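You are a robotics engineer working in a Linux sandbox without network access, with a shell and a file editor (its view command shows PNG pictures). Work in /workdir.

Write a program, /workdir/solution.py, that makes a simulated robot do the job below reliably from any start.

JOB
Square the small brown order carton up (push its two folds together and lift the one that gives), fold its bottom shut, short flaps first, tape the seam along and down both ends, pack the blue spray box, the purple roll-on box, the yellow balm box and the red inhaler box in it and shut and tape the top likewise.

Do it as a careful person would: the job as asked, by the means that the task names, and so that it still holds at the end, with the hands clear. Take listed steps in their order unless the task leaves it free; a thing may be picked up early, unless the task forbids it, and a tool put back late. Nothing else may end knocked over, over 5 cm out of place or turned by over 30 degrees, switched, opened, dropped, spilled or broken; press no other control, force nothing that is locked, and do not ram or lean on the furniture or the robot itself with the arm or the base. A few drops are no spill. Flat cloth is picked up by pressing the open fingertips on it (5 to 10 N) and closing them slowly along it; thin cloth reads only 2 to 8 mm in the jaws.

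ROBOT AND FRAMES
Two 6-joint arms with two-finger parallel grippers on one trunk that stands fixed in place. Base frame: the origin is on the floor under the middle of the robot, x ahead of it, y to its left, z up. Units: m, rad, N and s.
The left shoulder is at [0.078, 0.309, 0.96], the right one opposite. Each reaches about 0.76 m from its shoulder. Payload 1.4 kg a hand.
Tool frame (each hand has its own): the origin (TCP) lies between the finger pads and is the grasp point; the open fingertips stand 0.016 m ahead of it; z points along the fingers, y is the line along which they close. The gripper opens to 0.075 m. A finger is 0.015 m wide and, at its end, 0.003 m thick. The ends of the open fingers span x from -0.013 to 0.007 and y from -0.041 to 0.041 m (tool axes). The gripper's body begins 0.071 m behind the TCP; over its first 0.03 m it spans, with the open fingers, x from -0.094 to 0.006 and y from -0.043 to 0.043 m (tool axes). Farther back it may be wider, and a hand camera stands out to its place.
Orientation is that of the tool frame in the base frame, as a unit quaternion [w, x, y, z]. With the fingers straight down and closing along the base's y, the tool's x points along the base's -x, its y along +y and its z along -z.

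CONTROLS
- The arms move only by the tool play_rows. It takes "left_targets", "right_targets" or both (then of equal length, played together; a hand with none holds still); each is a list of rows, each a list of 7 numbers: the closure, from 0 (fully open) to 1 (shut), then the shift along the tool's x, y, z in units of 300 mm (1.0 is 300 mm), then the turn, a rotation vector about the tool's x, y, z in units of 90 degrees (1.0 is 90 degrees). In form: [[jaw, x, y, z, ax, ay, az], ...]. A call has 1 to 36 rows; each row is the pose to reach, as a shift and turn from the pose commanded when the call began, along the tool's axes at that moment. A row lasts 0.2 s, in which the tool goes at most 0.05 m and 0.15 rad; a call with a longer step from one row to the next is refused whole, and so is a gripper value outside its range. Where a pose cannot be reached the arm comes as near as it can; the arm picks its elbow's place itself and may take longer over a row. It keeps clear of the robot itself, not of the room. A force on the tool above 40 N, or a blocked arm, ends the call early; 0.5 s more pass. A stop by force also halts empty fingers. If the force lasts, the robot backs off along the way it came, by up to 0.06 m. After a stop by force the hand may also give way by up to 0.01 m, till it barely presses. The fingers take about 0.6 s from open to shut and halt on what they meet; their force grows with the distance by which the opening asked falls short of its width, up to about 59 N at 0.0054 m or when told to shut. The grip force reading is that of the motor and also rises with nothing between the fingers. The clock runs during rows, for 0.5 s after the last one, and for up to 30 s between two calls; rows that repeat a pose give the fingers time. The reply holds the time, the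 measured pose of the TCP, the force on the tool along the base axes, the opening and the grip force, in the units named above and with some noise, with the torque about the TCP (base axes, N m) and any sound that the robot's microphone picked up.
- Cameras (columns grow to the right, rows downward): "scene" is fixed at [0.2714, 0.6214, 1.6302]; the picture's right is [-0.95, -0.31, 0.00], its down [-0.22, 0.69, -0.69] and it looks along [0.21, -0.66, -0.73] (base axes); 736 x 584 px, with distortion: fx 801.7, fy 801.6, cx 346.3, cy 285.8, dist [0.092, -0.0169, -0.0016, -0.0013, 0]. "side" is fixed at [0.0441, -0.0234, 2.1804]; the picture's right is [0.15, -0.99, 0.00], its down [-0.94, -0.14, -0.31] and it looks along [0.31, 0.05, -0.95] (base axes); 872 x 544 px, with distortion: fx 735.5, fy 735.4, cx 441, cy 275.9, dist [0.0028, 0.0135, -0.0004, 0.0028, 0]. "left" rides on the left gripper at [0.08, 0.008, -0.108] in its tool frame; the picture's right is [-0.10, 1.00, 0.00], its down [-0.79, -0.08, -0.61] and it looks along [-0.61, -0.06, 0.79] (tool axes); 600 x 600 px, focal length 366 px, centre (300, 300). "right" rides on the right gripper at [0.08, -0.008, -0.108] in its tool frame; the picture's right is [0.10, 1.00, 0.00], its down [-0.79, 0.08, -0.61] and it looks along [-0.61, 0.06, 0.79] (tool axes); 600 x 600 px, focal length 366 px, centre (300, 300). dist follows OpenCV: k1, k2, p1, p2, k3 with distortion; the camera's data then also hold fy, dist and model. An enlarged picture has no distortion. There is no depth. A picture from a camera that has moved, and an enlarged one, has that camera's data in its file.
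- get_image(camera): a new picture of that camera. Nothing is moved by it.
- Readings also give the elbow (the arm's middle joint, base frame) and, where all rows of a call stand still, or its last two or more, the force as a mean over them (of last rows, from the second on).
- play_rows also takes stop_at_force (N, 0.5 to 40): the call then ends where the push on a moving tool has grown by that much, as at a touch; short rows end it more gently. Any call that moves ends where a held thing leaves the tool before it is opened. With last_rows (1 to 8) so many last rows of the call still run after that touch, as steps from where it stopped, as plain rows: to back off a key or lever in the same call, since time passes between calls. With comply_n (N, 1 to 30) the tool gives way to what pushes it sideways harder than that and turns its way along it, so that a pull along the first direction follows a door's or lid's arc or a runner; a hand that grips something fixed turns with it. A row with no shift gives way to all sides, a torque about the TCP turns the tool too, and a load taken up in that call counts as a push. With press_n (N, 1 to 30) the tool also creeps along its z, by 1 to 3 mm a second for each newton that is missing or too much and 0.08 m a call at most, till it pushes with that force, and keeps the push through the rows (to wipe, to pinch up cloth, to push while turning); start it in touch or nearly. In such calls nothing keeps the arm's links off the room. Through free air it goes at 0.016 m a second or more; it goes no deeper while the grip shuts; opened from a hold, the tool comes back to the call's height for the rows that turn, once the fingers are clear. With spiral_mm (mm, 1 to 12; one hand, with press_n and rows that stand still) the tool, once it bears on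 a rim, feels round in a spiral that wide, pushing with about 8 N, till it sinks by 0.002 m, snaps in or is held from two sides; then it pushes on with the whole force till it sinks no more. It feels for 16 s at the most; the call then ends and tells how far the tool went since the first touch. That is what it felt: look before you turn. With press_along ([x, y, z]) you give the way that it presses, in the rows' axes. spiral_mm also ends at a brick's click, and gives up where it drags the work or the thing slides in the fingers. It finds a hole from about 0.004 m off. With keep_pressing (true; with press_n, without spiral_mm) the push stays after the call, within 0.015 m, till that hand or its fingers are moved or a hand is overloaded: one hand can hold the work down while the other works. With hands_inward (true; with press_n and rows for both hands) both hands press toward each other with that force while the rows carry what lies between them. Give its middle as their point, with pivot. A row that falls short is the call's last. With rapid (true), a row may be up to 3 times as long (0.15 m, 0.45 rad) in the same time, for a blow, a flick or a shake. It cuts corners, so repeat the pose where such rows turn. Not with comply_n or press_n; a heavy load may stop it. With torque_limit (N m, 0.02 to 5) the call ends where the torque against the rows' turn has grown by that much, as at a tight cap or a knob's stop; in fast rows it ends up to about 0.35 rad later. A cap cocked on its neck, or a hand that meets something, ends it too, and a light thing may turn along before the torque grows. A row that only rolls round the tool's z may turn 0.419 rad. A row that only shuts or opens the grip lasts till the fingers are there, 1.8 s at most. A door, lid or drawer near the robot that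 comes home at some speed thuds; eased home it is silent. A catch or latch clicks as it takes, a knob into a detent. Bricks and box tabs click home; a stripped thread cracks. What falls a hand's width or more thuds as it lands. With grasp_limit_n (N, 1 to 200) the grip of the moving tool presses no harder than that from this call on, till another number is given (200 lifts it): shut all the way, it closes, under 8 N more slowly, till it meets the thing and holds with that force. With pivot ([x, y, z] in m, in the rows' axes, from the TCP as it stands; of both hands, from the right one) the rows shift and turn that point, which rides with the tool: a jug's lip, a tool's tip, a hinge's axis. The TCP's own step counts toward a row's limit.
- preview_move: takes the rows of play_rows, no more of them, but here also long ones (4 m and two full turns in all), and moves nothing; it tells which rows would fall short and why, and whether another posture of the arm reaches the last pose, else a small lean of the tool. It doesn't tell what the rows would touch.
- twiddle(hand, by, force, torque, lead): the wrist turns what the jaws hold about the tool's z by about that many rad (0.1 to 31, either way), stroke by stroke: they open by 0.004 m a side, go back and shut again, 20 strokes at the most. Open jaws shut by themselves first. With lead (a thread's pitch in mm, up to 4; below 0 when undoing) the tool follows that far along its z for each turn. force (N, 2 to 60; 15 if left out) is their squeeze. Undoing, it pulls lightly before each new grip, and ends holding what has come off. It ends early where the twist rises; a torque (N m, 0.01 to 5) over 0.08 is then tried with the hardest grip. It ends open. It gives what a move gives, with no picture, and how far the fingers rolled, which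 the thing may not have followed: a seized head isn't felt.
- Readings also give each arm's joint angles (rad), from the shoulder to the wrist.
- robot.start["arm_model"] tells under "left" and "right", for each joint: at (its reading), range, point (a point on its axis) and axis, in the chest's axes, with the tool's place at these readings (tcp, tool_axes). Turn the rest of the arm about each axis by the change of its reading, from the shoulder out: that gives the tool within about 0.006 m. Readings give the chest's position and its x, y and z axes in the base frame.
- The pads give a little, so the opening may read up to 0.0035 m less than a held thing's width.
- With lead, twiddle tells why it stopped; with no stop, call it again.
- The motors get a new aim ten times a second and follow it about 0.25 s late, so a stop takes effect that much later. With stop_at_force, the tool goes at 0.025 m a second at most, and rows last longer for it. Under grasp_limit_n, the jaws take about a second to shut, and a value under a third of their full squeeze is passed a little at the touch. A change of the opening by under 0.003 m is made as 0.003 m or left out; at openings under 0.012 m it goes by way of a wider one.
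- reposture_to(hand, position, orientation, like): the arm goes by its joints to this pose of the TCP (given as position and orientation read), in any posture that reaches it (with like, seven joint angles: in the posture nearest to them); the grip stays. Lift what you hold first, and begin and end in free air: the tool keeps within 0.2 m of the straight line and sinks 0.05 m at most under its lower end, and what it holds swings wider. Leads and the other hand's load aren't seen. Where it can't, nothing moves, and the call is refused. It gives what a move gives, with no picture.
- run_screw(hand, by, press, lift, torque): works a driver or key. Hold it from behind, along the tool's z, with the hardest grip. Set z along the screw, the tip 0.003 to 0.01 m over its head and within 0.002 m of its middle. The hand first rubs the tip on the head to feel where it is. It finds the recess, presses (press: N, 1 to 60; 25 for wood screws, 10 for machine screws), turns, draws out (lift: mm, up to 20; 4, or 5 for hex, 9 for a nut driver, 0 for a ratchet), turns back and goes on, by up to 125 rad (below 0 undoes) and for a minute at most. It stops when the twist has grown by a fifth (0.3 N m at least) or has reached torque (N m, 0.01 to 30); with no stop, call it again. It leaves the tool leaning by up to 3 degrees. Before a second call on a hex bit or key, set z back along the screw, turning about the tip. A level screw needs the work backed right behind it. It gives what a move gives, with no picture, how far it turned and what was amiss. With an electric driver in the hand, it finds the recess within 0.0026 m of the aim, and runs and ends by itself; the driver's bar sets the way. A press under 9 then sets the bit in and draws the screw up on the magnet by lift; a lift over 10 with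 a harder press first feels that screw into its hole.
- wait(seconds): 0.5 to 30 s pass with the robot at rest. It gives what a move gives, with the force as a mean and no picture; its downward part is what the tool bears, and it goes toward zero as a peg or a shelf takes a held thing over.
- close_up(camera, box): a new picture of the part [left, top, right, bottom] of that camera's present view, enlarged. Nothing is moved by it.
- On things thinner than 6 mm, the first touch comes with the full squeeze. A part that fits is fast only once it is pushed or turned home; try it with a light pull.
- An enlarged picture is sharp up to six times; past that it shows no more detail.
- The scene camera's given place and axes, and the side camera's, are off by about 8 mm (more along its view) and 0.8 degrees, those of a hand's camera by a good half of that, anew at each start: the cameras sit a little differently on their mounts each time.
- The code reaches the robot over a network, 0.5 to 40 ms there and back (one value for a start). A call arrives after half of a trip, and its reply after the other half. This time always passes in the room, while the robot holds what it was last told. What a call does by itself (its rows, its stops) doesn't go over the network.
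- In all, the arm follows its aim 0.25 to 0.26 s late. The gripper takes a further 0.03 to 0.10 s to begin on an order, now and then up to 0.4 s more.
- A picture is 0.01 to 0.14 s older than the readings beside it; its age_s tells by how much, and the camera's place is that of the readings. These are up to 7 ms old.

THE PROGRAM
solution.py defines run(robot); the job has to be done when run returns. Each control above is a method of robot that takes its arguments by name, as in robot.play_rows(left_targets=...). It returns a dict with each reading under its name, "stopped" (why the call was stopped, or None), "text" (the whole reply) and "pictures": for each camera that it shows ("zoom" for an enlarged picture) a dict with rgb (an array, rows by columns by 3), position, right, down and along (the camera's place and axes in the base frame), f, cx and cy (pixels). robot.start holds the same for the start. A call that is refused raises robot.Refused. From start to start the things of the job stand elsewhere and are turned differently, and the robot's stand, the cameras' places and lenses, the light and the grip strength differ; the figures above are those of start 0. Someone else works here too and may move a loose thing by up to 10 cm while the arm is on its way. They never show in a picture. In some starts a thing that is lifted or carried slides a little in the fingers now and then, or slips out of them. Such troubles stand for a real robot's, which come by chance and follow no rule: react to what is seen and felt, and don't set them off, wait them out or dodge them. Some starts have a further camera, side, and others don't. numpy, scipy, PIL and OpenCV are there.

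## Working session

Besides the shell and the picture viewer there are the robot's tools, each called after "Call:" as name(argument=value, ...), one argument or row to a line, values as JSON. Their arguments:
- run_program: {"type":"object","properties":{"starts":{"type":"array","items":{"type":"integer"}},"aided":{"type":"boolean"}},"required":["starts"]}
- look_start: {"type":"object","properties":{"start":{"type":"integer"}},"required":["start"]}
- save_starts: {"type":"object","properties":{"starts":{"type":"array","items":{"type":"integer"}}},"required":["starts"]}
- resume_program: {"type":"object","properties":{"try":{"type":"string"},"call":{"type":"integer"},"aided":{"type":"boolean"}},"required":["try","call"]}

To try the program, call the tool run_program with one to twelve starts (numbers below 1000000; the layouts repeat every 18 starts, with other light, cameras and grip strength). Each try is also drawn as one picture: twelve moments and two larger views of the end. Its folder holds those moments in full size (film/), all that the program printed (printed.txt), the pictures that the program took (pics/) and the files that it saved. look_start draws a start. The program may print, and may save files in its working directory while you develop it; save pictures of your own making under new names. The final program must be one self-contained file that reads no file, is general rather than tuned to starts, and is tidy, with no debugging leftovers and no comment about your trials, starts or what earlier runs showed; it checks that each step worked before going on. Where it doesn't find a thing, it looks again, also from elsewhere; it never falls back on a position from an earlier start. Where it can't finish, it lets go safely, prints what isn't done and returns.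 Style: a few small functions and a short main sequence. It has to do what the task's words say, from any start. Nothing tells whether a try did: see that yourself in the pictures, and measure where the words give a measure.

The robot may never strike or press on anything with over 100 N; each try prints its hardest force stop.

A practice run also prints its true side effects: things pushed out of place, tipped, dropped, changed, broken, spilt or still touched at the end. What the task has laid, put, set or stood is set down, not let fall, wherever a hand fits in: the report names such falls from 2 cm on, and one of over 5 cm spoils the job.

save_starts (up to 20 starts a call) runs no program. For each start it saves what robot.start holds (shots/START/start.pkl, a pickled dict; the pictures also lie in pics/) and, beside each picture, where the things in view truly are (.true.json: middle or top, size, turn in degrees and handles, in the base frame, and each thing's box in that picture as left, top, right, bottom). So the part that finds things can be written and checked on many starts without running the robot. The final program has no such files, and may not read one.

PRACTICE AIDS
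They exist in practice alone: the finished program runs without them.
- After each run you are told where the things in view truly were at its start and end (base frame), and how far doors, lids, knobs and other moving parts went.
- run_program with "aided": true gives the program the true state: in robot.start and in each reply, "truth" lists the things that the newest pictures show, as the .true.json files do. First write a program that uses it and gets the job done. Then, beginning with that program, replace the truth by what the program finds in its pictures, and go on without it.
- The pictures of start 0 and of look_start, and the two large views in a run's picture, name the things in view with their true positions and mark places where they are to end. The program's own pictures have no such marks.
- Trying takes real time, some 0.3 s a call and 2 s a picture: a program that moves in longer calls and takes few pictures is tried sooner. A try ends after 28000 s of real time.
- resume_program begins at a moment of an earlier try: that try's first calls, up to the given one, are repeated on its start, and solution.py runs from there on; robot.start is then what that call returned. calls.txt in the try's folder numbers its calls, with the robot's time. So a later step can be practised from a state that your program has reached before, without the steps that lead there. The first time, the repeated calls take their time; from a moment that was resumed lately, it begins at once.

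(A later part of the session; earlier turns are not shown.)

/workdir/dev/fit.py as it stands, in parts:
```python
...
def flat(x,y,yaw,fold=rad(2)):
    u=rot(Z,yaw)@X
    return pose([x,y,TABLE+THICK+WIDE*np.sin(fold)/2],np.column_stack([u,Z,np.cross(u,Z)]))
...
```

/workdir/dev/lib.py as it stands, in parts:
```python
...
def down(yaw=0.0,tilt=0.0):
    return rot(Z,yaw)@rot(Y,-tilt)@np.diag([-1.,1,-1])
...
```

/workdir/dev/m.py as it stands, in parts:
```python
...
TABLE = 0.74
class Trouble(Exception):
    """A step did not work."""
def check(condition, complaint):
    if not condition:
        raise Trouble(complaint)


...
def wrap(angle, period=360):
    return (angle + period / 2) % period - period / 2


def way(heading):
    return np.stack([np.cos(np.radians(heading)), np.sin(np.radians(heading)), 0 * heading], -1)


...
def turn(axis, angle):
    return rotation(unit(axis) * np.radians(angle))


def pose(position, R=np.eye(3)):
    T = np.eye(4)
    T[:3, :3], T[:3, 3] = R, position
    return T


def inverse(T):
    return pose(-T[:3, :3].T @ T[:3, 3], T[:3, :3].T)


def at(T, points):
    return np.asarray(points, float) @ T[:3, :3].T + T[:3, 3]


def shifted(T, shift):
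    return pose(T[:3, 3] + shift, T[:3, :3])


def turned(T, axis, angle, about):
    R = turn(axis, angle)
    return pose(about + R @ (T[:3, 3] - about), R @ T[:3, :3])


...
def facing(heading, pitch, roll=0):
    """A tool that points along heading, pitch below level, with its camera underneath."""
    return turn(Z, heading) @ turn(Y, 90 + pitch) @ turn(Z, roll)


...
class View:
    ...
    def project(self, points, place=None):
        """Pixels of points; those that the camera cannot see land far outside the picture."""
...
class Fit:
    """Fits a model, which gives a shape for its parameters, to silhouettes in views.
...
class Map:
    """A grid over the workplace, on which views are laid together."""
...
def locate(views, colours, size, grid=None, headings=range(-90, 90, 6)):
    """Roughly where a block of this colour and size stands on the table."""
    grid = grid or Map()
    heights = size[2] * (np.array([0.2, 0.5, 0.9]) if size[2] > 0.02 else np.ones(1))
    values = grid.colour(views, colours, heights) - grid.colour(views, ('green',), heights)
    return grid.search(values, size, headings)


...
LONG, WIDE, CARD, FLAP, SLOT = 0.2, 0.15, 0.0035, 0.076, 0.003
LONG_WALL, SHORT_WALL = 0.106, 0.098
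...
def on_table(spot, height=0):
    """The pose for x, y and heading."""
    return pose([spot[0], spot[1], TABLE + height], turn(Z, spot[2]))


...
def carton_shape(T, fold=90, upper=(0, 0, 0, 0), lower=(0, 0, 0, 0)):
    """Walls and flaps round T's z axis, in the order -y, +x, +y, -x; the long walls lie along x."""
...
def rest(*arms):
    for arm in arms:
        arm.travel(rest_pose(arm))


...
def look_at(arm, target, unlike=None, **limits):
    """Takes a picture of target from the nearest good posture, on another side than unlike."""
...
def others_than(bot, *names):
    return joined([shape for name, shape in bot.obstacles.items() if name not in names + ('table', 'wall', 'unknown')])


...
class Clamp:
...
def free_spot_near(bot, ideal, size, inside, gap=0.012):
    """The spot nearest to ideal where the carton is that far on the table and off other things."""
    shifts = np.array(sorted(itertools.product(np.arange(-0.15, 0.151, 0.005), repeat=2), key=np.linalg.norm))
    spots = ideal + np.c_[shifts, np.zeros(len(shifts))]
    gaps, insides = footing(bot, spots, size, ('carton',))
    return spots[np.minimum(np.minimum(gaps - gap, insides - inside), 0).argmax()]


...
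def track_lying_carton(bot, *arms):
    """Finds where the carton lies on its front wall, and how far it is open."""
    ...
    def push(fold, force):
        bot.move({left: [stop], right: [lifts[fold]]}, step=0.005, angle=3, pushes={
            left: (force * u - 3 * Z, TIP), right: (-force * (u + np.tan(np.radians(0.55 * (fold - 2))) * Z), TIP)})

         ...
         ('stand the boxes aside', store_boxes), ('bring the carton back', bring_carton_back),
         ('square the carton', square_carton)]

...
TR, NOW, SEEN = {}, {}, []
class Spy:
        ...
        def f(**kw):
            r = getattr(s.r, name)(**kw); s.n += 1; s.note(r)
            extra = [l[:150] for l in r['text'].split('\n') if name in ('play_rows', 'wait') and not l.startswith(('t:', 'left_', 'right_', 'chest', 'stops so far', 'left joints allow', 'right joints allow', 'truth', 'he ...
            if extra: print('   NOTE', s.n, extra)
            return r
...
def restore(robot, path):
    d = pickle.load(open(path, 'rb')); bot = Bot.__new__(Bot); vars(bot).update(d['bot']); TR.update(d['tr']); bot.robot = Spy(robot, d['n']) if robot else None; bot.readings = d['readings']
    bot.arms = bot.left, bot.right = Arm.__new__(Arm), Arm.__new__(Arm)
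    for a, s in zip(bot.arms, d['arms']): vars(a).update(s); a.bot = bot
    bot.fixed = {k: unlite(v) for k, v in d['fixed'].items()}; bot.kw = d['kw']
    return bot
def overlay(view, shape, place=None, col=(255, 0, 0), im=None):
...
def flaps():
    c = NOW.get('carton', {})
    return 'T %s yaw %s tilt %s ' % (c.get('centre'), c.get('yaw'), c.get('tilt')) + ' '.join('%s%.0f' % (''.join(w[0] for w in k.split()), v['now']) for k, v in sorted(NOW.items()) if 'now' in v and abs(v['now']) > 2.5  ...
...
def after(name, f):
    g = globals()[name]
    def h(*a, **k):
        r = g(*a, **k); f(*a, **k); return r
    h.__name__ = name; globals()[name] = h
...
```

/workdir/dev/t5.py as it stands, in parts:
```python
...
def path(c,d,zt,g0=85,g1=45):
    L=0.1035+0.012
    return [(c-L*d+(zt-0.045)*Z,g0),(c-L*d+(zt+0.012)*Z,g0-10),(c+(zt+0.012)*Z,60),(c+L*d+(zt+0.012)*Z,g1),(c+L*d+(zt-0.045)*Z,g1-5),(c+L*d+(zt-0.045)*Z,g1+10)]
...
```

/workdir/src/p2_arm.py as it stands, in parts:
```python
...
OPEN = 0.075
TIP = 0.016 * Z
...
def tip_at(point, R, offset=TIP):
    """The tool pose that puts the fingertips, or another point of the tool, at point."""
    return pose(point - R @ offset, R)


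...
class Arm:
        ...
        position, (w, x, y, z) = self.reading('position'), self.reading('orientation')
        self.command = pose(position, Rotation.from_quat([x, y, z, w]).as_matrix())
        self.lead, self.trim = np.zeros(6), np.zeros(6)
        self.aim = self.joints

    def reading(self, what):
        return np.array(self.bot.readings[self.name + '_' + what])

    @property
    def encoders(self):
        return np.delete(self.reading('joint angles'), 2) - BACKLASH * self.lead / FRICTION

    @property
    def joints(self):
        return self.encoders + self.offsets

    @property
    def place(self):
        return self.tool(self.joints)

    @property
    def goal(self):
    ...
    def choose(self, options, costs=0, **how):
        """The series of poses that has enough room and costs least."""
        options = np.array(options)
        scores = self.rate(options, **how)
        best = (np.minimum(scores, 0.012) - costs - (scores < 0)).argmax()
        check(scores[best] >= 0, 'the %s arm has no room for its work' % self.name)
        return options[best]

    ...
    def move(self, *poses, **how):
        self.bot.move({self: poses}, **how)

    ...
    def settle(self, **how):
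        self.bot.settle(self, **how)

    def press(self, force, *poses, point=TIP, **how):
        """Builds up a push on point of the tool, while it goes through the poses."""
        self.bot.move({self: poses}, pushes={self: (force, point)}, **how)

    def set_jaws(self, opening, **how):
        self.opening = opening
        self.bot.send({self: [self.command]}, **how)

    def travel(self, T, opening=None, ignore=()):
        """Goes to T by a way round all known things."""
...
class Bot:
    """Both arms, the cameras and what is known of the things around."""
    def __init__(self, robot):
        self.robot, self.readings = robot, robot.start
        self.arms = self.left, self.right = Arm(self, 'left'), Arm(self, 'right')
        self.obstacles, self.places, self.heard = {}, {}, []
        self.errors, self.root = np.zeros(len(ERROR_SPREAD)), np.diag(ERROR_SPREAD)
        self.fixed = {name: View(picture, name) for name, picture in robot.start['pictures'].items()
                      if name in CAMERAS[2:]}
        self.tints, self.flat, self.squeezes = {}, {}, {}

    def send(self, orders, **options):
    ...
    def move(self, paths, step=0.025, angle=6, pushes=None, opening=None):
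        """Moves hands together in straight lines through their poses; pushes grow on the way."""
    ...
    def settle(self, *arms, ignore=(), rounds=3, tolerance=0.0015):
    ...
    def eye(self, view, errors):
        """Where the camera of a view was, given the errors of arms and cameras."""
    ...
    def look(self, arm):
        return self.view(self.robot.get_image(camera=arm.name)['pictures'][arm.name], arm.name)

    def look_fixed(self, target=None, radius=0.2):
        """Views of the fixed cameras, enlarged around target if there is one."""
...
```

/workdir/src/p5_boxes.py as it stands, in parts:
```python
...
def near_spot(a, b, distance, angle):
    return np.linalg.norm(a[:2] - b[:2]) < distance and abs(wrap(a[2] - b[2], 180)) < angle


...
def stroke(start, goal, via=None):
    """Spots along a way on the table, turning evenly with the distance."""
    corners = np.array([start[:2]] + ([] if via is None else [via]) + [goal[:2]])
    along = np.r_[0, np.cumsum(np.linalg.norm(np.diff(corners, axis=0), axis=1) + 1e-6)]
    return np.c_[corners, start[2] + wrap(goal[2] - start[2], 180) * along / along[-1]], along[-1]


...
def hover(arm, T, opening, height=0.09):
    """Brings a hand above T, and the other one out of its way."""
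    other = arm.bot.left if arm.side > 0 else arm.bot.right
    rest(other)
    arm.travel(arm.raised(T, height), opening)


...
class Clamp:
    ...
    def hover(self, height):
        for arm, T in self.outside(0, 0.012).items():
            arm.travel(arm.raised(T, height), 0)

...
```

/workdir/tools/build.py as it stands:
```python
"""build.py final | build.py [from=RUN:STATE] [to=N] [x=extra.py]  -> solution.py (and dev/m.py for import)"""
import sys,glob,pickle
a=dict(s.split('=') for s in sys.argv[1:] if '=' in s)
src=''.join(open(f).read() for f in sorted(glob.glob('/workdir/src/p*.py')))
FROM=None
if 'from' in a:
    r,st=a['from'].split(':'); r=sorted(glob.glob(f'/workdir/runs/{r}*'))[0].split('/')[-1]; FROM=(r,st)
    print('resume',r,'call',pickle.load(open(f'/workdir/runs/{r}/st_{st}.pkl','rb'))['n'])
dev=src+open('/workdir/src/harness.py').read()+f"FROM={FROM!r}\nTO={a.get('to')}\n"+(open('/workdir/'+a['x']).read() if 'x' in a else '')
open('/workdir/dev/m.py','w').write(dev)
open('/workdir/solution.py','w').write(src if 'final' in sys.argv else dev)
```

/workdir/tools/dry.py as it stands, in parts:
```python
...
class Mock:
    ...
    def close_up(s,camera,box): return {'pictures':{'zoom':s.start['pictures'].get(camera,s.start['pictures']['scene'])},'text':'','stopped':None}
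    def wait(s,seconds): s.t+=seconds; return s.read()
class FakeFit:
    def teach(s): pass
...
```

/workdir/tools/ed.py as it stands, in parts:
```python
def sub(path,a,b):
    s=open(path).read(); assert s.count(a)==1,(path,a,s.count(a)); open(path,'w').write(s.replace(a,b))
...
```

```bash
cd /workdir; for r in 045_start3 051_start3 056_start3; do echo "--- $r"; cat runs/$r/solution.py | sed -n '3,40p' | grep -v "^if __name__" | cut -c1-260; done
```

```text
--- 045_start3
from solid import *
c=np.array([0.401,-0.072,0.918]); t=Top(c,88)
def HO(a,z,n=-0.03): return tip(Top([0.401,-0.074,0.918],90).P(a+0.012,n,z),hd(0,76))
def FL(beta,r,out=0.004): return tip(t.long(1,beta,r,out,a0=0.075),hd(-103,17))
def run(robot):
    b=Bot(robot); b.restore('044_start3','x')
    def see(tag,name=None):
        b.show(tag); b.zoom('scene',c,0.16,name); b.state()
    b.go(right=HO(0,-0.002),v=0.003)
    b.go(left=pose(FL(0,0.068,0.022)[:3,3]+0.04*Y,hd(-92,17))); b.track(left=FL(0,0.068,0.014),n=2); see('edge','c')
    for be,r,o in ((0,0.068,0),(15,0.064,-0.006),(30,0.06,-0.008),(50,0.056,-0.008),(70,0.052,-0.008),(90,0.05,-0.015)):
        b.go(left=FL(be,r,o),v=0.006); see(be,'d' if be==30 else 'e' if be==90 else None)
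    b.dump('y')
    print(ik('left',pose(FL(0,0.068,0.022)[:3,3]+0.04*Y,hd(-92,17)))[1])
    for nm,L,R in [(be,FL(be,0.055,0.0),HO(0,0)) for be in (0,30,50,70,90)]:
        print(nm,round(ik('left',L)[1],2),round(ik('right',R)[1],2),round(gap_body('right',R),3),round(dist(solid('left',L),solid('right',R,0.075)),3))
--- 051_start3
from ops import *
from solid import *
c=np.array([0.406,-0.072,0.9255]); d=yawv(91); gr=pose([0.003,-0.005,0],rot(Z,rad(-7)))@pose([0,0,0.009])@grip(1,0)
def W(out,dep,g): return gun_on(c-(0.1035+0.012+out)*d-dep*Z,d,g)@gr
def run(robot):
    b=Bot(robot); b.restore('049_start3','y')
    def see(tag,name=None,cam='side'):
        b.show(tag); b.zoom(cam,c-0.1*d,0.12,name); b.state(); t=b.now.get('red tape gun'); print('  gun',t and (t['centre'],t['yaw'],t['tilt'],t['foot_top_z']),[(k,v) for k,v in b.now.items() if 'tape' in k and 'gun' not in k])
    T=tip(c+0.05*d-0.003*X-0.003*Z,rot(Y,rad(3))@hd(-88,35)); b.relax('left'); b.press('left',-20*Z,T=T,n=5); 
    b.go(right=shift(b.want['right'],0.08*Z)); b.jmove(right=W(0.07,0.0,85)); b.track(right=W(0.025,0.035,85),n=3,v=0.01); see('pre','a'); print((b.want['right']@inv(gr))[:3,3]); b.dump('x')
    for o in (0.005,-0.01,-0.025):
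        b.go(right=W(o,0.035,85),v=0.005); see(o,'b' if o==-0.025 else None)
    b.go(right=W(-0.025,0.005,85),v=0.005); see('up','c')
    b.go(right=W(0.03,0.005,85),v=0.005); see('off','d')
    T=W(0.025,0.035,85); G=T@inv(grip(1,0)); print(G[:3,3],np.degrees(np.arcsin(-G[2,0])),ik('right',T)[1])
--- 056_start3
from ops import *
from solid import *
c=np.array([0.406,-0.072,0.9255]); d=yawv(91); n=yawv(1); gr=pose([0.009,-0.005,0],rot(Z,rad(-6)))@pose([0,0,0.004])@grip(1,0); AT=(inv(gr)@np.r_[ROLLER,1])[:3]
off=np.zeros(3)
def W(a,z,g): return gun_on(c+a*d+z*Z+off,d,g)@gr
E=0.1155
def run(robot):
    b=Bot(robot); b.restore('054_start3','x')
    def see(tag,name=None,cam='side'):
        b.zoom(cam,c+0.03*d,0.12,name); t=b.now.get('red tape gun'); k=b.now.get('carton')
        G,g=true_gun(t); p=(G@np.r_[ROLLER,1])[:3]-c; off[:]-=0.7*n*(p@n)
        print(b.n,tag,'roller a%.0f n%.0f z%.0f g%.0f'%(p@d*1000,p@n*1000,p[2]*1000,g),'F',b.F('right').round(0),k and k['centre'])
    b.press('left',0*Z); T=b.want['left']; b.go(left=[shift(T,0.03*Z+0.02*d),shift(T,0.06*Z+0.12*d)]); b.jmove(left=pose([0.42,0.4,1.05],hd(0,60)))
    see('0'); b.press('right',-12*Z+2*d,AT)
    for a,g in ((0.02,75),(0.04,62),(0.06,50),(0.08,42)):
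        b.go(right=W(a,0.012,g),v=0.004,w=0.03); see('top')
    b.dump('x',off=off)
    b.press('right',-6*Z+2*d,AT,T=W(0.098,0.01,38),n=5); see('corner'); b.press('right',-3*Z+2*d,AT,T=W(0.108,0.004,38)); see('over','a','scene')
    for z in (-0.008,-0.02,-0.035,-0.05):
        b.press('right',-3*Z,AT,T=W(0.112,z,36),n=4); see('down','b','scene')
    b.go(right=W(0.108,-0.05,60),v=0.005,w=0.03); see('tilt','c','scene')
    b.go(right=W(E+0.05,-0.05,50),v=0.005); see('away','d','scene'); b.pic('left','l')
```

```bash
cd /workdir; for r in 043_start3 044_start3; do echo "--- $r"; cat runs/$r/solution.py | sed -n '3,40p' | grep -v "^if __name__" | cut -c1-260; cut -c1-200 runs/$r/printed.txt | head -40; done
```

```text
--- 043_start3
from solid import *
c=np.array([0.399,-0.071,0.918]); t=Top(c,90)
def SL(a,r=0.04,out=0.004): return tip(t.short(1,a,r,out)+0.02*t.n,hd(-90,25))
def HO(a,z,n=-0.03): return tip(t.P(a,n,z),hd(0,76))
def FL(beta,r,out=0.004): return tip(t.long(1,beta,r,out,a0=0.075),hd(-92,20))
def run(robot):
    b=Bot(robot); b.restore('035_start3','y')
    def see(tag,name=None):
        b.show(tag); b.zoom('scene',c,0.16,name); b.state()
    b.go(left=SL(40,0.05,0.015),right=shift(b.want['right'],0.05*Z-0.03*Y))
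    b.jmove(right=HO(-0.06,0.1),jaws={'right':0.0}); b.track(left=[SL(70),SL(95)],v=0.008); b.track(right=HO(-0.024,0.065),n=2); see('pre','a')
    b.track(right=HO(-0.024,0.012),v=0.008); see('dn'); b.track(right=HO(0,0.012),v=0.008); b.go(right=HO(0,-0.006),v=0.005); see('hold','b')
    b.relax('left'); b.go(left=shift(SL(95),0.04*Z+0.08*Y),v=0.015); see('off'); b.dump('x')
    b.go(left=shift(FL(0,0.068,0.025),0.06*Y)); b.track(left=FL(0,0.068,0.02),n=2); see('edge','c')
    for be,r,o in ((0,0.068,0),(15,0.064,-0.006),(30,0.06,-0.008),(50,0.056,-0.008),(70,0.052,-0.008),(90,0.05,-0.015)):
        b.go(left=FL(be,r,o),v=0.006); see(be,'d' if be==30 else 'e' if be==90 else None)
    b.dump('y')
    for nm,L,R in [('a',SL(95),HO(0,0)),('b',SL(95),HO(-0.024,0.065))]+[(be,FL(be,0.06),HO(0,0)) for be in (0,30,50,70,90)]:
        print(nm,round(ik('left',L)[1],2),round(ik('right',R)[1],2),round(gap_body('right',R),3),round(dist(solid('left',L),solid('right',R,0.075)),3))
    print(ik('right',HO(-0.06,0.1))[1])
204 pre l e[ 6 -2 13][-2 -2 -0] F[1 2 5] op0.0 | r e[-1 0 -1][-0 -0 -0] F[-2 -2 -0] op75.1
  T  [0.478, -0.076, 0.869] 90.0 90 lbf60 lw88 rbf77 rw88
206 dn l e[ 6 -2 13][-2 -2 -0] F[-0 1 6] op0.0 | r e[2 1 4][ 0 -0 -1] F[4 2 3] op75.1
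  T  [0.478, -0.076, 0.869] 90.0 90 lbf73 lw88 rbf78 rw88
209 hold l e[ 5 -2 9][-1 -2 -0] F[1 1 4] op0.0 | r e[ 1 -5 3][-1 -1 -0] F[ 1 -3 6] op74.4
  T  [0.478, -0.074, 0.869] 89.0 90 lbf98 lw87 rbf83 rw87
211 off l e[ 5 1 -2][ 1 -0 1] F[-1 -2 -4] op0.0 | r e[ 2 -5 2][-1 -1 -0] F[ 1 -1 6] op74.7
  T  [0.478, -0.074, 0.869] 89.0 90 lbf99 lw88 rbf84 rw88
== state x call 212
215 edge l e[ 1 -2 0][-0 0 0] F[10 -1 2] op0.0 | r e[ 2 -4 2][-1 -1 -0] F[ 1 -2 5] op74.7
  T  [0.479, -0.073, 0.869] 89.0 90 lbf100 lw88 rbf84 rw88
217 0 l e[ 7 4 -2][ 0 -1 1] F[10 0 1] op0.0 | r e[ 2 -2 2][-1 -1 -0] F[ 2 -2 6] op75.1
  T  [0.478, -0.068, 0.869] 90.0 90 fbf3 lbf100 lw88 rbf82 rw88
219 15 l e[15 8 5][ 0 -3 2] F[10 2 1] op0.0 | r e[ 0 -1 1][-0 -0 -0] F[ 0 -3 6] op74.7
  T  [0.473, -0.063, 0.869] 93.0 90 fbf8 lbf101 lw87 rbf73 rw87
221 30 l e[23 8 16][-1 -6 2] F[11 2 3] op0.0 | r e[-1 -1 1][-0 0 -0] F[ 0 -2 7] op74.7
  T  [0.471, -0.062, 0.869] 93.0 90 fbf11 lbf101 lw87 rbf73 rw87
223 50 l e[31 8 32][ -2 -10  3] F[9 3 5] op0.0 | r e[-2 -1 1][-0 0 -0] F[ 1 -2 7] op74.7
  T  [0.471, -0.062, 0.869] 93.0 90 fbf14 lbf101 lw87 rbf73 rw87
225 70 l e[33 6 36][ -3 -11  3] F[4 4 8] op0.0 | r e[-3 -1 1][-0 0 -0] F[-0 -1 6] op74.7
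  T  [0.469, -0.062, 0.869] 93.0 90 btf4 fbf17 lbf101 lw87 rbf73 rw87
227 90 l e[36 5 41][ -3 -12  3] F[ 6 4 10] op0.0 | r e[-5 -1 1][-0 1 -0] F[ 0 -1 8] op74.7
  T  [0.467, -0.062, 0.869] 93.0 90 btf5 fbf18 lbf101 lw87 rbf73 rw87
== state y call 228
--- 044_start3
from solid import *
c=np.array([0.401,-0.074,0.918]); t=Top(c,90)
def SL(a,r=0.04,out=0.004): return tip(t.short(1,a,r,out)+0.02*t.n,hd(-90,25))
def HO(a,z,n=-0.03): return tip(t.P(a+0.012,n,z),hd(0,76))
def FL(beta,r,out=0.004): return tip(t.long(1,beta,r,out,a0=0.06),hd(-106,22))
def run(robot):
    b=Bot(robot); b.restore('035_start3','y')
    def see(tag,name=None):
        b.show(tag); b.zoom('scene',c,0.16,name); b.state()
    b.go(left=SL(40,0.05,0.015),right=shift(b.want['right'],0.05*Z-0.03*Y))
    b.jmove(right=HO(-0.06,0.1),jaws={'right':0.0}); b.track(left=[SL(70),SL(95,0.035,-0.008)],v=0.008); b.track(right=HO(-0.024,0.065),n=2); see('pre'); b.pic('right','r0')
    b.track(right=HO(-0.024,0.016),v=0.008); b.track(right=HO(0,0.016),v=0.008,n=2); see('dn'); b.go(right=HO(0,-0.008),v=0.005); see('hold','b'); b.pic('right','r1')
    b.relax('left'); b.go(left=shift(SL(95),0.04*Z+0.08*Y),v=0.015); see('off'); b.dump('x')
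    b.go(left=shift(FL(0,0.068,0.025),0.06*Y)); b.track(left=FL(0,0.068,0.02),n=2); see('edge','c')
    for be,r,o in ((0,0.068,0),(15,0.064,-0.006),(30,0.06,-0.008),(50,0.056,-0.008),(70,0.052,-0.008),(90,0.05,-0.015)):
        b.go(left=FL(be,r,o),v=0.006); see(be,'d' if be==30 else 'e' if be==90 else None)
    b.dump('y')
    for nm,L,R in [('a',SL(95,0.035),HO(0,0)),('b',SL(95),HO(-0.024,0.065))]+[(be,FL(be,0.06,0.02),HO(0,0)) for be in (0,30,50,70,90)]:
        print(nm,round(ik('left',L)[1],2),round(ik('right',R)[1],2),round(gap_body('right',R),3),round(dist(solid('left',L),solid('right',R,0.075)),3))
    print(ik('right',HO(-0.06,0.1))[1])
204 pre l e[ 9 -4 17][-2 -3 -0] F[ 0 -0 6] op0.0 | r e[ 1 2 -2][ 0 -0 -0] F[1 1 3] op75.1
  T  [0.477, -0.076, 0.869] 90.0 90 lbf60 lw88 rbf88 rw88
209 dn l e[ 9 -4 17][-2 -3 -0] F[-1 -1 6] op0.0 | r e[ 2 -3 1][-1 -0 -0] F[-5 -7 -2] op75.1
  T  [0.478, -0.076, 0.869] 89.0 90 lbf78 lw87 rbf88 rw87
211 hold l e[ 6 -3 8][-1 -2 -0] F[ 0 -1 3] op0.0 | r e[2 1 2][ 0 -1 -0] F[ 4 -1 7] op75.1
  T  [0.478, -0.076, 0.869] 89.0 90 lbf100 lw88 rbf102 rw88
214 off l e[ 5 -1 -1][ 1 -0 1] F[-0 -1 -4] op0.0 | r e[2 1 1][ 0 -1 -0] F[2 0 6] op75.1
  T  [0.478, -0.076, 0.869] 89.0 90 lbf101 lw88 rbf104 rw88
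== state x call 215
Traceback (most recent call last):
  File "solution.py", line 16, in run
    b.go(left=shift(FL(0,0.068,0.025),0.06*Y)); b.track(left=FL(0,0.068,0.02),n=2); see('edge','c')
    ~~~~^^^^^^^^^^^^^^^^^^^^^^^^^^^^^^^^^^^^^^
  File "/workdir/dev/lib.py", line 77, in go
    return s.play(paths,jaws,**kw)
           ~~~~~~^^^^^^^^^^^^^^^^^
  File "/workdir/dev/lib.py", line 70, in play
    if worst[h][0]<-0.02: raise RuntimeError(f'reach {h} {worst[h]}')
                          ^^^^^^^^^^^^^^^^^^^^^^^^^^^^^^^^^^^^^^^^^^^
RuntimeError: reach left (np.float64(-0.3550137691020441), array([ 0.2189,  1.1587,  0.2402,  1.8909,  0.3885, -1.7307]))
```

```bash
cd /workdir
cat > src/p7_close.py <<'E'

# ---------------------------------------------------------------------------- the standing carton
# Its frame has x along the seam, toward the left hand, and y toward the right shoulder.

FAR, LEFT_END, NEAR, RIGHT_END = range(4)
TOP = (LONG_WALL + CARD) / 2
LEGS = LONG_WALL / 2 + FLAP
CREASE = 0.2    # the torque that bends a flap
CARD_AND_TAPE = ('brown', 'orange')


def standing_pose(bot, spot=None):
    return on_table(bot.places['carton'] if spot is None else spot, TOP if bot.upright else LEGS)


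def standing_carton(bot, x):
    """The shape for a spot, the angle between the walls and those of the upper flaps."""
    return carton_shape(standing_pose(bot, x[:3]), x[3], x[4:], [90 * bot.upright] * 4)


def put_standing_carton(bot, spot=None, flaps=None):
    bot.places['carton'] = bot.places['carton'] if spot is None else spot
    bot.flaps = bot.flaps if flaps is None else np.array(flaps, float)
    bot.obstacles['carton'] = standing_carton(bot, np.r_[bot.places['carton'], bot.fold, bot.flaps])


def fit_carton(bot, spot, views, reach, loose):
    spread = np.r_[reach, reach, 400 * reach, 2, [loose] * 4]
    return Fit(bot, lambda x: standing_carton(bot, x), np.r_[spot, bot.fold, bot.flaps], spread, views, CARD_AND_TAPE,
               reach, others_than(bot, 'carton', *bot.packed))


def accept_carton(bot, fit):
    if fit.quality > 0.55 and fit.support > 80 and (fit.doubt[:3] < [0.002, 0.002, 1]).all():
        bot.fold = fit.x[3]
        put_standing_carton(bot, fit.x[:3], fit.x[4:])
        fit.teach()
        return True


def track_carton(bot, *arms, loose=10):
    """Looks at the standing carton; loose tells how far its flaps may be from where they should."""
    spot = bot.places['carton']
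    middle = at(standing_pose(bot), 0.03 * Z)
    views = [bot.look(arm) for arm in arms] + bot.look_fixed(middle, 0.25)
    if accept_carton(bot, fit_carton(bot, spot, views, 0.015, loose)):
        return
    for slopes in (None, (35, 70), (50, 85)):
        if slopes:
            check(not any(arm.busy for arm in bot.arms), 'the carton is not where it should be')
            rest(*bot.arms)
            views = [look_at(arm, middle, distances=(0.33, 0.45), slopes=slopes, margin=0.09) for arm in bot.arms]
            rest(*bot.arms)
            views += bot.look_fixed()
        size = (LONG, WIDE, middle[2] - TABLE + 0.05)
        found = locate(views, CARD_AND_TAPE, size, Map(spot[:2], (0.25, 0.25)), spot[2] + np.arange(-90, 90, 6))[1]
        fits = [fit_carton(bot, start, views, 0.04, 30) for start in (spot, found)]
        if accept_carton(bot, max(fits, key=lambda fit: fit.support)):
            return
    raise Trouble('the standing carton is not clearly seen')


def approach(bot, stations):
    """Brings hands to poses in the carton's frame, with given openings, and looks at it from there."""
    start = bot.places['carton']
    for arm, (T, opening) in stations.items():
        arm.travel(standing_pose(bot) @ T, opening)
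    track_carton(bot, *stations)
    check(near_spot(bot.places['carton'], start, 0.012, 5), 'the carton has moved')
    return standing_pose(bot)


def flap_frame(bot, k, angle):
    """At the middle of an upper flap's hinge: x along it, y toward its free edge, z outward."""
    return carton_shape(np.eye(4), bot.fold, [angle] * 4)[0][3 * k + 1] @ pose(-FLAP / 2 * Y)


def pinch(bot, k, x, r, pitch, angle=0):
    """The left hand's hold on a long flap that is folded by angle."""
    unfolded = flap_frame(bot, k, 0)
    return flap_frame(bot, k, angle) @ inverse(unfolded) @ pose(unfolded[:3, 3] * [0, 1, 1] + [x, 0, r], facing(180, pitch))


def backed(T, distance):
    return T @ pose(-distance * Z)


def holds_card(arm):
    return 0.001 < arm.reading('opening') < 0.008


def work_spot(bot):
    return free_spot_near(bot, np.array([0.415, -0.17, 128]), (LONG + 0.02, WIDE + 0.04), 0.1)


def flap_hold(bot, K, carried, tilts):
    """The best way to pinch the far flap of the carton at K and to take it through the poses carried.

    The tool may begin tilted about the hinge's direction; the carton then follows that tilt first.
    """
    choices = list(itertools.product((0.01, 0.04, -0.02), (52, 65, 40, 30), tilts))
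    options = []
    for x, pitch, tilt in choices:
        hold = pinch(bot, FAR, x, FLAP / 2, pitch, bot.flaps[FAR])
        inside = turned(K @ hold, K[:3, 0], tilt, at(K @ hold, 0 * Z))
        tilted = turned(K, K[:3, 0], tilt, at(K, [0, WIDE / 2 + CARD, -LEGS]))
        options.append([backed(inside, 0.075), inside] + [T @ hold for T in [tilted] + carried] + [backed(carried[-1] @ hold, 0.075)])
    costs = [0.05 * abs(x - 0.01) + 5e-5 * abs(pitch - 52) + 2e-4 * tilt for x, pitch, tilt in choices]
    return bot.left.choose(options, costs, ignore=('carton',), opening=0.04)


def carry_by_flap(bot, path):
    left, (outside, inside, tilted, *carried, away) = bot.left, path
    left.travel(outside, 0.04, ignore=('carton',))
    left.settle()
    left.move(inside, step=0.01)
    left.move(tilted, step=0.012, opening=0)
    left.set_jaws(0, grasp_limit_n=30)
    check(holds_card(left), 'the flap was not gripped')
    left.move(*carried[:-1], step=0.012, angle=4)
    left.settle(rounds=1)
    left.move(carried[-1], step=0.003)
    held = holds_card(left)
    left.set_jaws(0.04)
    left.move(away, step=0.012)
    check(held, 'the carton slipped out of the fingers')


def stand_up(bot):
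    """Stands the lying carton on its top flaps, so that its bottom is uppermost."""
    bot.flaps, goal = np.zeros(4), work_spot(bot)

    def plan():
        start = bot.places['carton'] + [0, 0, 180]
        spots = np.linspace(start, np.r_[goal[:2], start[2] + wrap(goal[2] - start[2])], 4)
        rolled = [on_table(spot, LEGS * way(roll)[1] + (WIDE / 2 + CARD) * way(roll)[0] + lift) @ pose(0, turn(X, roll - 90))
                  for spot, roll, lift in zip(spots[[0, 1, 2, 3, 3]], (0, 35, 62, 90, 90), (0, 0.012, 0.015, 0.012, -0.002))]
        return flap_hold(bot, rolled[0], rolled[1:], (4, 8, 12, 18, 26))

    start = bot.places['carton']
    hover(bot.left, plan()[0], 0.04, 0.03)
    track_lying_carton(bot, bot.left)
    check(near_spot(bot.places['carton'], start, 0.012, 5), 'the carton has moved')
    carry_by_flap(bot, plan())
    bot.lying = False
    put_standing_carton(bot, goal)
    track_carton(bot, bot.left)


def centre_carton(bot):
    """Drags the standing carton to the one place where both hands can do all their work on it."""
    for _ in range(3):
        goal = work_spot(bot)
        if near_spot(bot.places['carton'], goal, 0.012, 4):
            return

        def plan():
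            spots = stroke(bot.places['carton'], goal)[0]
            return flap_hold(bot, standing_pose(bot), [standing_pose(bot, spots[1])] * 2, (0,))

        rest(bot.right)
        approach(bot, {bot.left: (inverse(standing_pose(bot)) @ plan()[0], 0.04)})
        carry_by_flap(bot, plan())
        put_standing_carton(bot, goal)
        track_carton(bot, bot.left)
    check(near_spot(bot.places['carton'], goal, 0.02, 6), 'the carton does not follow the hand')


# ---------------------------------------------------------------------------- folding the flaps

def against_flap(bot, k, angle, r, aside, R, tip=TIP):
    """The tool with tip on a flap's outer face, and the push that folds the flap while tip slides down it."""
    F = flap_frame(bot, k, angle)
    drag = 0.4 * (angle < 60) * F[:3, 1]
    return tip_at(at(F, [0, r, CARD / 2]) + aside, R, tip), -CREASE / r * (F[:3, 2] + drag), tip


def push_flaps(bot, K, steps, share=1, **how):
    """Takes hands to poses, with pushes, that are given in the carton's frame K."""
    bot.move({arm: [K @ T] for arm, (T, _, _) in steps.items()}, **how,
             pushes={arm: (share * K[:3, :3] @ force, tip) for arm, (_, force, tip) in steps.items()})


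def fold_short_flaps(bot):
    """Folds both short flaps at once, lest the carton slide; the open right fingers then hold both down."""
    left, right = bot.arms

    def by_left(angle):
        r = np.interp(angle, (0, 45, 97), (0.066, 0.052, 0.038))
        return against_flap(bot, LEFT_END, angle, r, 0.012 * Y, facing(180, 25))

    def by_right(angle):
        r, y, pitch = (np.interp(angle, (0, 42, 95), values) for values in ((0.066, 0.058, 0.0625), (0.025, 0.025, 0.038), (62, 70, 76)))
        return against_flap(bot, RIGHT_END, angle, r, y * Y, facing(-90, pitch), TIP - OPEN / 2 * Y)

    start = np.clip(min(bot.flaps[[LEFT_END, RIGHT_END]]), 0, 30)
    ready = {left: shifted(by_left(start)[0], 0.015 * X), right: shifted(by_right(start)[0], -0.015 * X)}
    K = approach(bot, {left: (shifted(ready[left], [0.03, 0, 0.03]), 0.05), right: (shifted(ready[right], 0.04 * Z), OPEN)})
    bot.move({arm: [K @ T] for arm, T in ready.items()}, step=0.012)
    bot.settle(left, right)
    push_flaps(bot, K, {left: by_left(start), right: by_right(start)}, 0, step=0.005)
    for angle in [angle for angle in (10, 25, 42) if angle > start]:
        push_flaps(bot, K, {left: by_left(angle), right: by_right(angle)}, step=0.005)
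    for angle in (70, 97):
        push_flaps(bot, K, {left: by_left(angle)}, step=0.006)
    for angle in (60, 78, 95):
        push_flaps(bot, K, {right: by_right(angle)}, step=0.006)
    left.press(0 * Z, K @ shifted(by_left(97)[0], [0.03, 0, 0.035]), K @ shifted(by_left(97)[0], [0.09, 0, 0.06]), step=0.012)
    right.press(-2 * CREASE / 0.0625 * Z)
    right.settle(rounds=2)
    bot.flaps[[LEFT_END, RIGHT_END]] = 95
    put_standing_carton(bot)


def roll_long_flap(bot, k):
    """The left fingers pinch a long flap at its end and roll it most of the way shut."""
    left, start = bot.left, bot.flaps[k]
    K = approach(bot, {left: (backed(pinch(bot, k, 0.087, 0.055, 20, start), 0.06), 0.04)})
    start = bot.flaps[k]
    left.move(K @ backed(pinch(bot, k, 0.087, 0.055, 20, start), 0.04))
    left.settle()
    left.move(K @ pinch(bot, k, 0.087, 0.055, 20, start), step=0.008)
    left.set_jaws(0, grasp_limit_n=30)
    check(holds_card(left), 'a long flap was not gripped')
    left.press(-3 * Z)
    left.move(*[K @ pinch(bot, k, 0.087, 0.055, 20, angle) for angle in np.linspace(start, 68, 6)[1:]], step=0.006, angle=3.5)
    bot.flaps[k] = 68
    put_standing_carton(bot)
    return K


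def slip_off(bot, K, k, angle):
    T = K @ pinch(bot, k, 0.087, 0.055, 20, angle)
    bot.left.press(0 * Z, T, step=0.01)
    bot.left.set_jaws(0.016)
    bot.left.move(T, shifted(T, 0.06 * K[:3, 0]), step=0.01)


def on_far_flap(bot, angle):
    return against_flap(bot, FAR, angle, 0.042, -0.043 * X, facing(-90, 76))


def press_far_flap(bot, K):
    """The right fingers leave the short flaps, which the far one now holds, and press that flat."""
    right, above = bot.right, shifted(on_far_flap(bot, 68)[0], 0.03 * Z)
    right.press(0 * Z, shifted(right.goal, 0.055 * Z), step=0.012)
    right.move(K @ above, step=0.012, opening=0)
    right.settle()
    push_flaps(bot, K, {right: on_far_flap(bot, 68)}, step=0.005)
    slip_off(bot, K, FAR, 68)
    right.press(-14 * Z, K @ on_far_flap(bot, 90)[0], step=0.005)
    bot.flaps[FAR] = 90
    put_standing_carton(bot)


def press_near_flap(bot, K):
    """One left finger folds the near flap flat, and the other one lands on the far flap."""
    left = bot.left

    def fork(angle):
        return against_flap(bot, NEAR, angle, 0.057, 0.05 * X, facing(180, 35), TIP - 0.02 * Y)

    bot.wait(5)
    slip_off(bot, K, NEAR, 42)
    left.move(K @ shifted(fork(35)[0], [0.08, 0.015, 0.04]), K @ shifted(fork(35)[0], [0, 0.015, 0.015]), step=0.015, opening=0.04)
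    left.settle()
    for angle in (50, 70, 90):
        push_flaps(bot, K, {left: fork(angle)}, step=0.006)
    left.press(-18 * Z)
    bot.right.press(0 * Z, shifted(bot.right.goal, 0.06 * Z), step=0.012)
    bot.flaps[NEAR] = 90
    put_standing_carton(bot)


def fold_flaps(bot):
    """Shuts the upper end, short flaps first; the left hand keeps holding it."""
    centre_carton(bot)
    fold_short_flaps(bot)
    press_far_flap(bot, roll_long_flap(bot, FAR))
    press_near_flap(bot, roll_long_flap(bot, NEAR))
E
python3 - <<'E'
import sys; sys.path.insert(0,'tools')
from ed import *
sub(p2,"self.tints, self.flat, self.squeezes = {}, {}, {}","self.tints, self.flat, self.squeezes = {}, {}, {}\n        self.lying, self.upright, self.packed = True, False, []")
sub(p2,"""    @property
    def goal(self):""","""    @property
    def busy(self):
        return self.push[0].any() or self.weight[0].any()

    @property
    def goal(self):""")
sub(p9,"('square the carton', square_carton)]","('square the carton', square_carton), ('stand the carton up', stand_up), ('fold the bottom', fold_flaps)]")
sub(H,"bot.kw = d['kw']","bot.kw = d['kw']\n    for k, v in dict(squeezes={}, lying=True, upright=False, packed=[]).items(): vars(bot).setdefault(k, v)")
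open(H,'a').write('''
def true_carton():
    w = [NOW.get(k) for k in ('carton', 'back wall')]
    if all(w): return np.r_[np.mean([k['centre'] for k in w], 0)[:2], w[0]['yaw']]
def _st(bot, *a, **k):
    t = true_carton()
    print('  %d carton' % bot.robot.n, bot.places['carton'], 'fold %.0f' % bot.fold, bot.flaps.round(0), t is not None and 'err %s' % (np.r_[(bot.places['carton'] - t)[:2] * 1000, wrap(bot.places['carton'][2] - t[2], 180)].round(0)), flaps().split('tilt')[1], 'q %.2f' % LASTFIT[0].quality, LASTFIT[0].hits)
after('track_carton', _st)
LASTFIT = [None]
after('accept_carton', lambda bot, fit: LASTFIT.__setitem__(0, fit))
''')
E
cat tools/ed.py | head -20; cat tools/dry.py
```

```text
def sub(path,a,b):
    s=open(path).read(); assert s.count(a)==1,(path,a,s.count(a)); open(path,'w').write(s.replace(a,b))
def between(path,a,b,new):
    s=open(path).read(); assert s.count(a)==1,(path,a,s.count(a)); i=s.index(a); j=s.index(b,i) if b else len(s); open(path,'w').write(s[:i]+new+s[j:])
import glob
def _p(k): return (glob.glob(f'/workdir/src/p{k}*.py') or [None])[0]
p1,p2,p3,p4,p5,p6,p7,p8,p9=[_p(k) for k in range(1,10)]; H='/workdir/src/harness.py'
"""dry.py START [V=1]: perfect kinematics, no physics; fits return their guess"""
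import sys,pickle,os,io,contextlib,json,glob; sys.path.insert(0,'/workdir/dev')
import m; from m import *
class Mock:
    class Refused(Exception): pass
    def __init__(s,n):
        s.start=pickle.load(open(f'/workdir/shots/{n}/start.pkl','rb')); s.t=0; s.calls=0; s.worst={}; s.bot=None; s.limit=0
        s.ideal=Bot(s); s.T={a:a.command for a in s.ideal.arms}; s.op={a:0.075 for a in s.T}
        if m.FROM:
            b=restore(None,'/workdir/runs/%s/st_%s.pkl'%m.FROM); s.T={a:c.command for a,c in zip(s.ideal.arms,b.arms)}
    def read(s):
        r=dict(t=s.t,stopped=None,text='t: 0'); s.calls+=1
        for a,c in zip(s.ideal.arms,s.bot.arms):
            q=c.aim-c.offsets+BACKLASH*c.lead/FRICTION; x,y,z,w=Rotation.from_matrix(s.T[a][:3,:3]).as_quat(); h=a.name
            r.update({h+'_position':s.T[a][:3,3],h+'_orientation':[w,x,y,z],h+'_joint angles':np.insert(q,2,0),h+'_contact_force':[0,0,0],h+'_opening':s.op[a] or (0.034 if s.limit==30 else 0.021 if s.limit==200 else 0.004),h+'_gripper_force':0})
        return r
    def play_rows(s,**kw):
        n=0; s.limit=kw.get('grasp_limit_n',s.limit)
        for a in s.ideal.arms:
            T0=s.T[a]
            for r in kw.get(a.name+'_targets',[]):
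                T=T0@pose(np.array(r[1:4])*0.3,rotation(np.array(r[4:7])*np.pi/2)); assert steps_between(s.T[a],T,0.05,8.59)<=1; assert 0<=r[0]<=1; s.T[a]=T; s.op[a]=0.075*(1-r[0]); n=len(kw[a.name+'_targets'])
        L,R=s.bot.arms; B=[c.balls(c.aim) for c in (L,R)]
        for key,v in (('arms',gap_to_balls(*B)),('trunkL',gap_to_shape(B[0],TRUNK)),('trunkR',gap_to_shape(B[1],TRUNK)),('roomL',L.solve(L.goal)[1]),('roomR',R.solve(R.goal)[1])):
            if v<s.worst.get(key,(9,))[0]: s.worst[key]=(round(float(v),3),[f.name+':%d'%f.lineno for f in traceback.extract_stack() if f.filename.endswith('m.py') and f.name not in('send','move','f','travel','move_by','press','run','settle','set_jaws','attempt')][-1:])
        s.t+=0.2*n+0.5; return s.read()
    def get_image(s,camera): return {'pictures':{camera:s.start['pictures'][camera]},'text':'','stopped':None}
    def close_up(s,camera,box): return {'pictures':{'zoom':s.start['pictures'].get(camera,s.start['pictures']['scene'])},'text':'','stopped':None}
    def wait(s,seconds): s.t+=seconds; return s.read()
class FakeFit:
    def teach(s): pass
    def __init__(s,bot,model,guess,spread,views,colours,reach=0.02,others=None,**kw):
        model(np.array(guess,float)); s.x=np.array(guess,float); s.places=[v.place for v in views]; s.covariance=np.eye(len(guess)+6*len(views))*1e-6; s.doubt=np.zeros(len(guess)); s.support=200; s.hits=s.totals=[100]*len(views); s.shift=np.zeros(48); s.quality=0.9; s.pixel=[0.001]*len(views); s.views=views; s.model=model
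def from_truth(n):
    import lay; t=lay.truth(n)
    def survey(bot):
        bot.table=on_table([0.325+lay.OFF[n][0],-0.165+lay.OFF[n][1],0]) if n in lay.OFF else on_table([0.183,-0.135,-45]); bot.table_size=size=np.array([0.52,0.985])
        bot.places['leaflet']=table_spot(bot,0.413,0.285,0); bot.places['gun']=table_spot(bot,0.224,-0.356,10)
        bot.obstacles={'table':blocks((bot.table@pose([0.26,0,-0.1]),(0.53,2.5,0.2))),'leaflet':joined([leaflet_shape(bot.places['leaflet']),block_on_table(bot.places['leaflet'],LEAFLET[:2]+(0.02,))]),'wall':blocks((bot.table@pose(0.62*X),(0.2,2.5,2))),'gun':gun_bulk(on_table(bot.places['gun'],GUN_LEVEL))}
        k=t['carton']; put_flat_carton(bot,np.r_[(np.array(k['centre'])+0.075*way(k['yaw']))[:2],k['yaw']])
        for name,b in t.items():
            if name.endswith('box') and name.split()[0] in BOXES: put_box(bot,name.split()[0],np.r_[b['centre'][:2],b['yaw']],b['centre'][2]<0.77)
        rest(*bot.arms)
    m.STEPS[:2]=[('-',lambda b:None),('-',survey)]; m.AFTER.clear()
if __name__=='__main__':
    if not m.FROM: from_truth(int(sys.argv[1]))
    mock=Mock(int(sys.argv[1])); d='/tmp/mock/'+sys.argv[1]; os.makedirs(d,exist_ok=True); os.chdir(d); m.Fit=FakeFit
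    send=Bot.send
    def s2(self,*a,**k): mock.bot=self; return send(self,*a,**k)
    Bot.send=s2
    if os.environ.get('LAX'): m.check=lambda c,w: c or print('CHECK',w)
    out=io.StringIO()
    with contextlib.redirect_stdout(out): m.run(mock)
    o=out.getvalue(); print(o if os.environ.get('V') else o[o.index('FAILED'):] if 'FAILED' in o else '\n'.join(l for l in o.split('\n') if l.startswith('CHECK')))
    print('t=%.0f calls=%d'%(mock.t,mock.calls),mock.worst)
```

```bash
cd /workdir; sed -i 's/left.set_jaws(0, grasp_limit_n=30)/left.set_jaws(0, grasp_limit_n=40)/' src/p7_close.py; python3 tools/build.py from=071_start9:6; V=1 python3 tools/dry.py 9
```

```text
resume 071_start9 call 443
  448 lying: fold 92.7 (true None) err [-2.  1. -0.] at [  0.369  -0.123 -99.465]
  459 carton [  0.38  -0.17 128.  ] fold 93 [0. 0. 0. 0.] False  None  q 0.90 [100, 100, 100]
done 6 stand the carton up real 1s
== state 7 call 459 t=23
  465 carton [  0.38  -0.17 128.  ] fold 93 [0. 0. 0. 0.] False  None  q 0.90 [100, 100, 100, 100]
  482 carton [  0.38  -0.17 128.  ] fold 93 [ 0. 95.  0. 95.] False  None  q 0.90 [100, 100, 100]
  498 carton [  0.38  -0.17 128.  ] fold 93 [90. 95.  0. 95.] False  None  q 0.90 [100, 100, 100]
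done 7 fold the bottom real 1s
== state 8 call 518 t=111

t=111 calls=59 {'arms': (0.018, ['push_flaps:1852']), 'trunkL': (0.02, ['carry_by_flap:1788']), 'trunkR': (0.052, ['press_far_flap:1919']), 'roomL': (0.273, ['carry_by_flap:1792']), 'roomR': (0.261, ['rest:875'])}
```

```bash
cd /workdir; python3 - <<'E'
import sys; sys.path.insert(0,'tools')
from ed import *
sub(p7,"(LONG + 0.02, WIDE + 0.04), 0.1)","(LONG + 0.01, WIDE + 0.01), 0.1, 0.017)")
open(H,'a').write('''
def watch(*names):
    """a picture and a line after each move made by these functions"""
    mv = Bot.move
    def move(bot, *a, **k):
        mv(bot, *a, **k); st = [f for f in traceback.extract_stack() if f.name in names]
        if st:
            tag = '%s_%d' % (st[-1].name[:12], st[-1].lineno); whole = bot.fixed['scene']; c = whole.project(np.r_[bot.places['carton'][:2], 0.88]); h = np.array([190, 150]); c = np.clip(c, h, np.array(whole.rgb.shape[1::-1]) - h)
            p = bot.robot.close_up(camera='scene', box=np.r_[c - h, c + h].astype(int).tolist())['pictures']['zoom']; cv2.imwrite(f'my_{bot.robot.n:04d}_{tag}.jpg', p['rgb'][..., ::-1])
            t = true_carton(); e = '' if t is None else (np.r_[((t - bot.places['carton']) * [1, 1, 0] @ turn(Z, bot.places['carton'][2]))[:2] * 1000, wrap(t[2] - bot.places['carton'][2], 180)].round(0))
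            R = turn(Z, bot.places['carton'][2])
            print(('%d %s ' % (bot.robot.n, tag) + ' '.join('%s%s' % (x.name[0], ((at(x.place, x.push[1]) - at(x.goal, x.push[1])) @ R * 1000).round(0)) for x in bot.arms if x in a[0] or x.busy) + ' c%s' % (e,) + flaps().split('tilt')[1]).replace('. ', ' ').replace('.]', ']').replace('  ', ' ').replace('[ ', '[').replace('-0 ', '0 '))
    Bot.move = move
''')
E
cat > x/a.py <<'E'
watch('carry_by_flap','fold_short_flaps','roll_long_flap','press_far_flap','press_near_flap')
def _h(a): print('   opening',a.reading('opening'))
after('holds_card',_h)
E
python3 tools/build.py from=071_start9:6 x=x/a.py; V=1 python3 tools/dry.py 9 | tail -3
```

```text
resume 071_start9 call 443
== state 8 call 558 t=112

t=112 calls=60 {'arms': (0.018, ['push_flaps:1852']), 'trunkL': (0.02, ['carry_by_flap:1788']), 'trunkR': (0.051, ['press_near_flap:1942']), 'roomL': (0.211, ['carry_by_flap:1792']), 'roomR': (0.261, ['rest:875'])}
```

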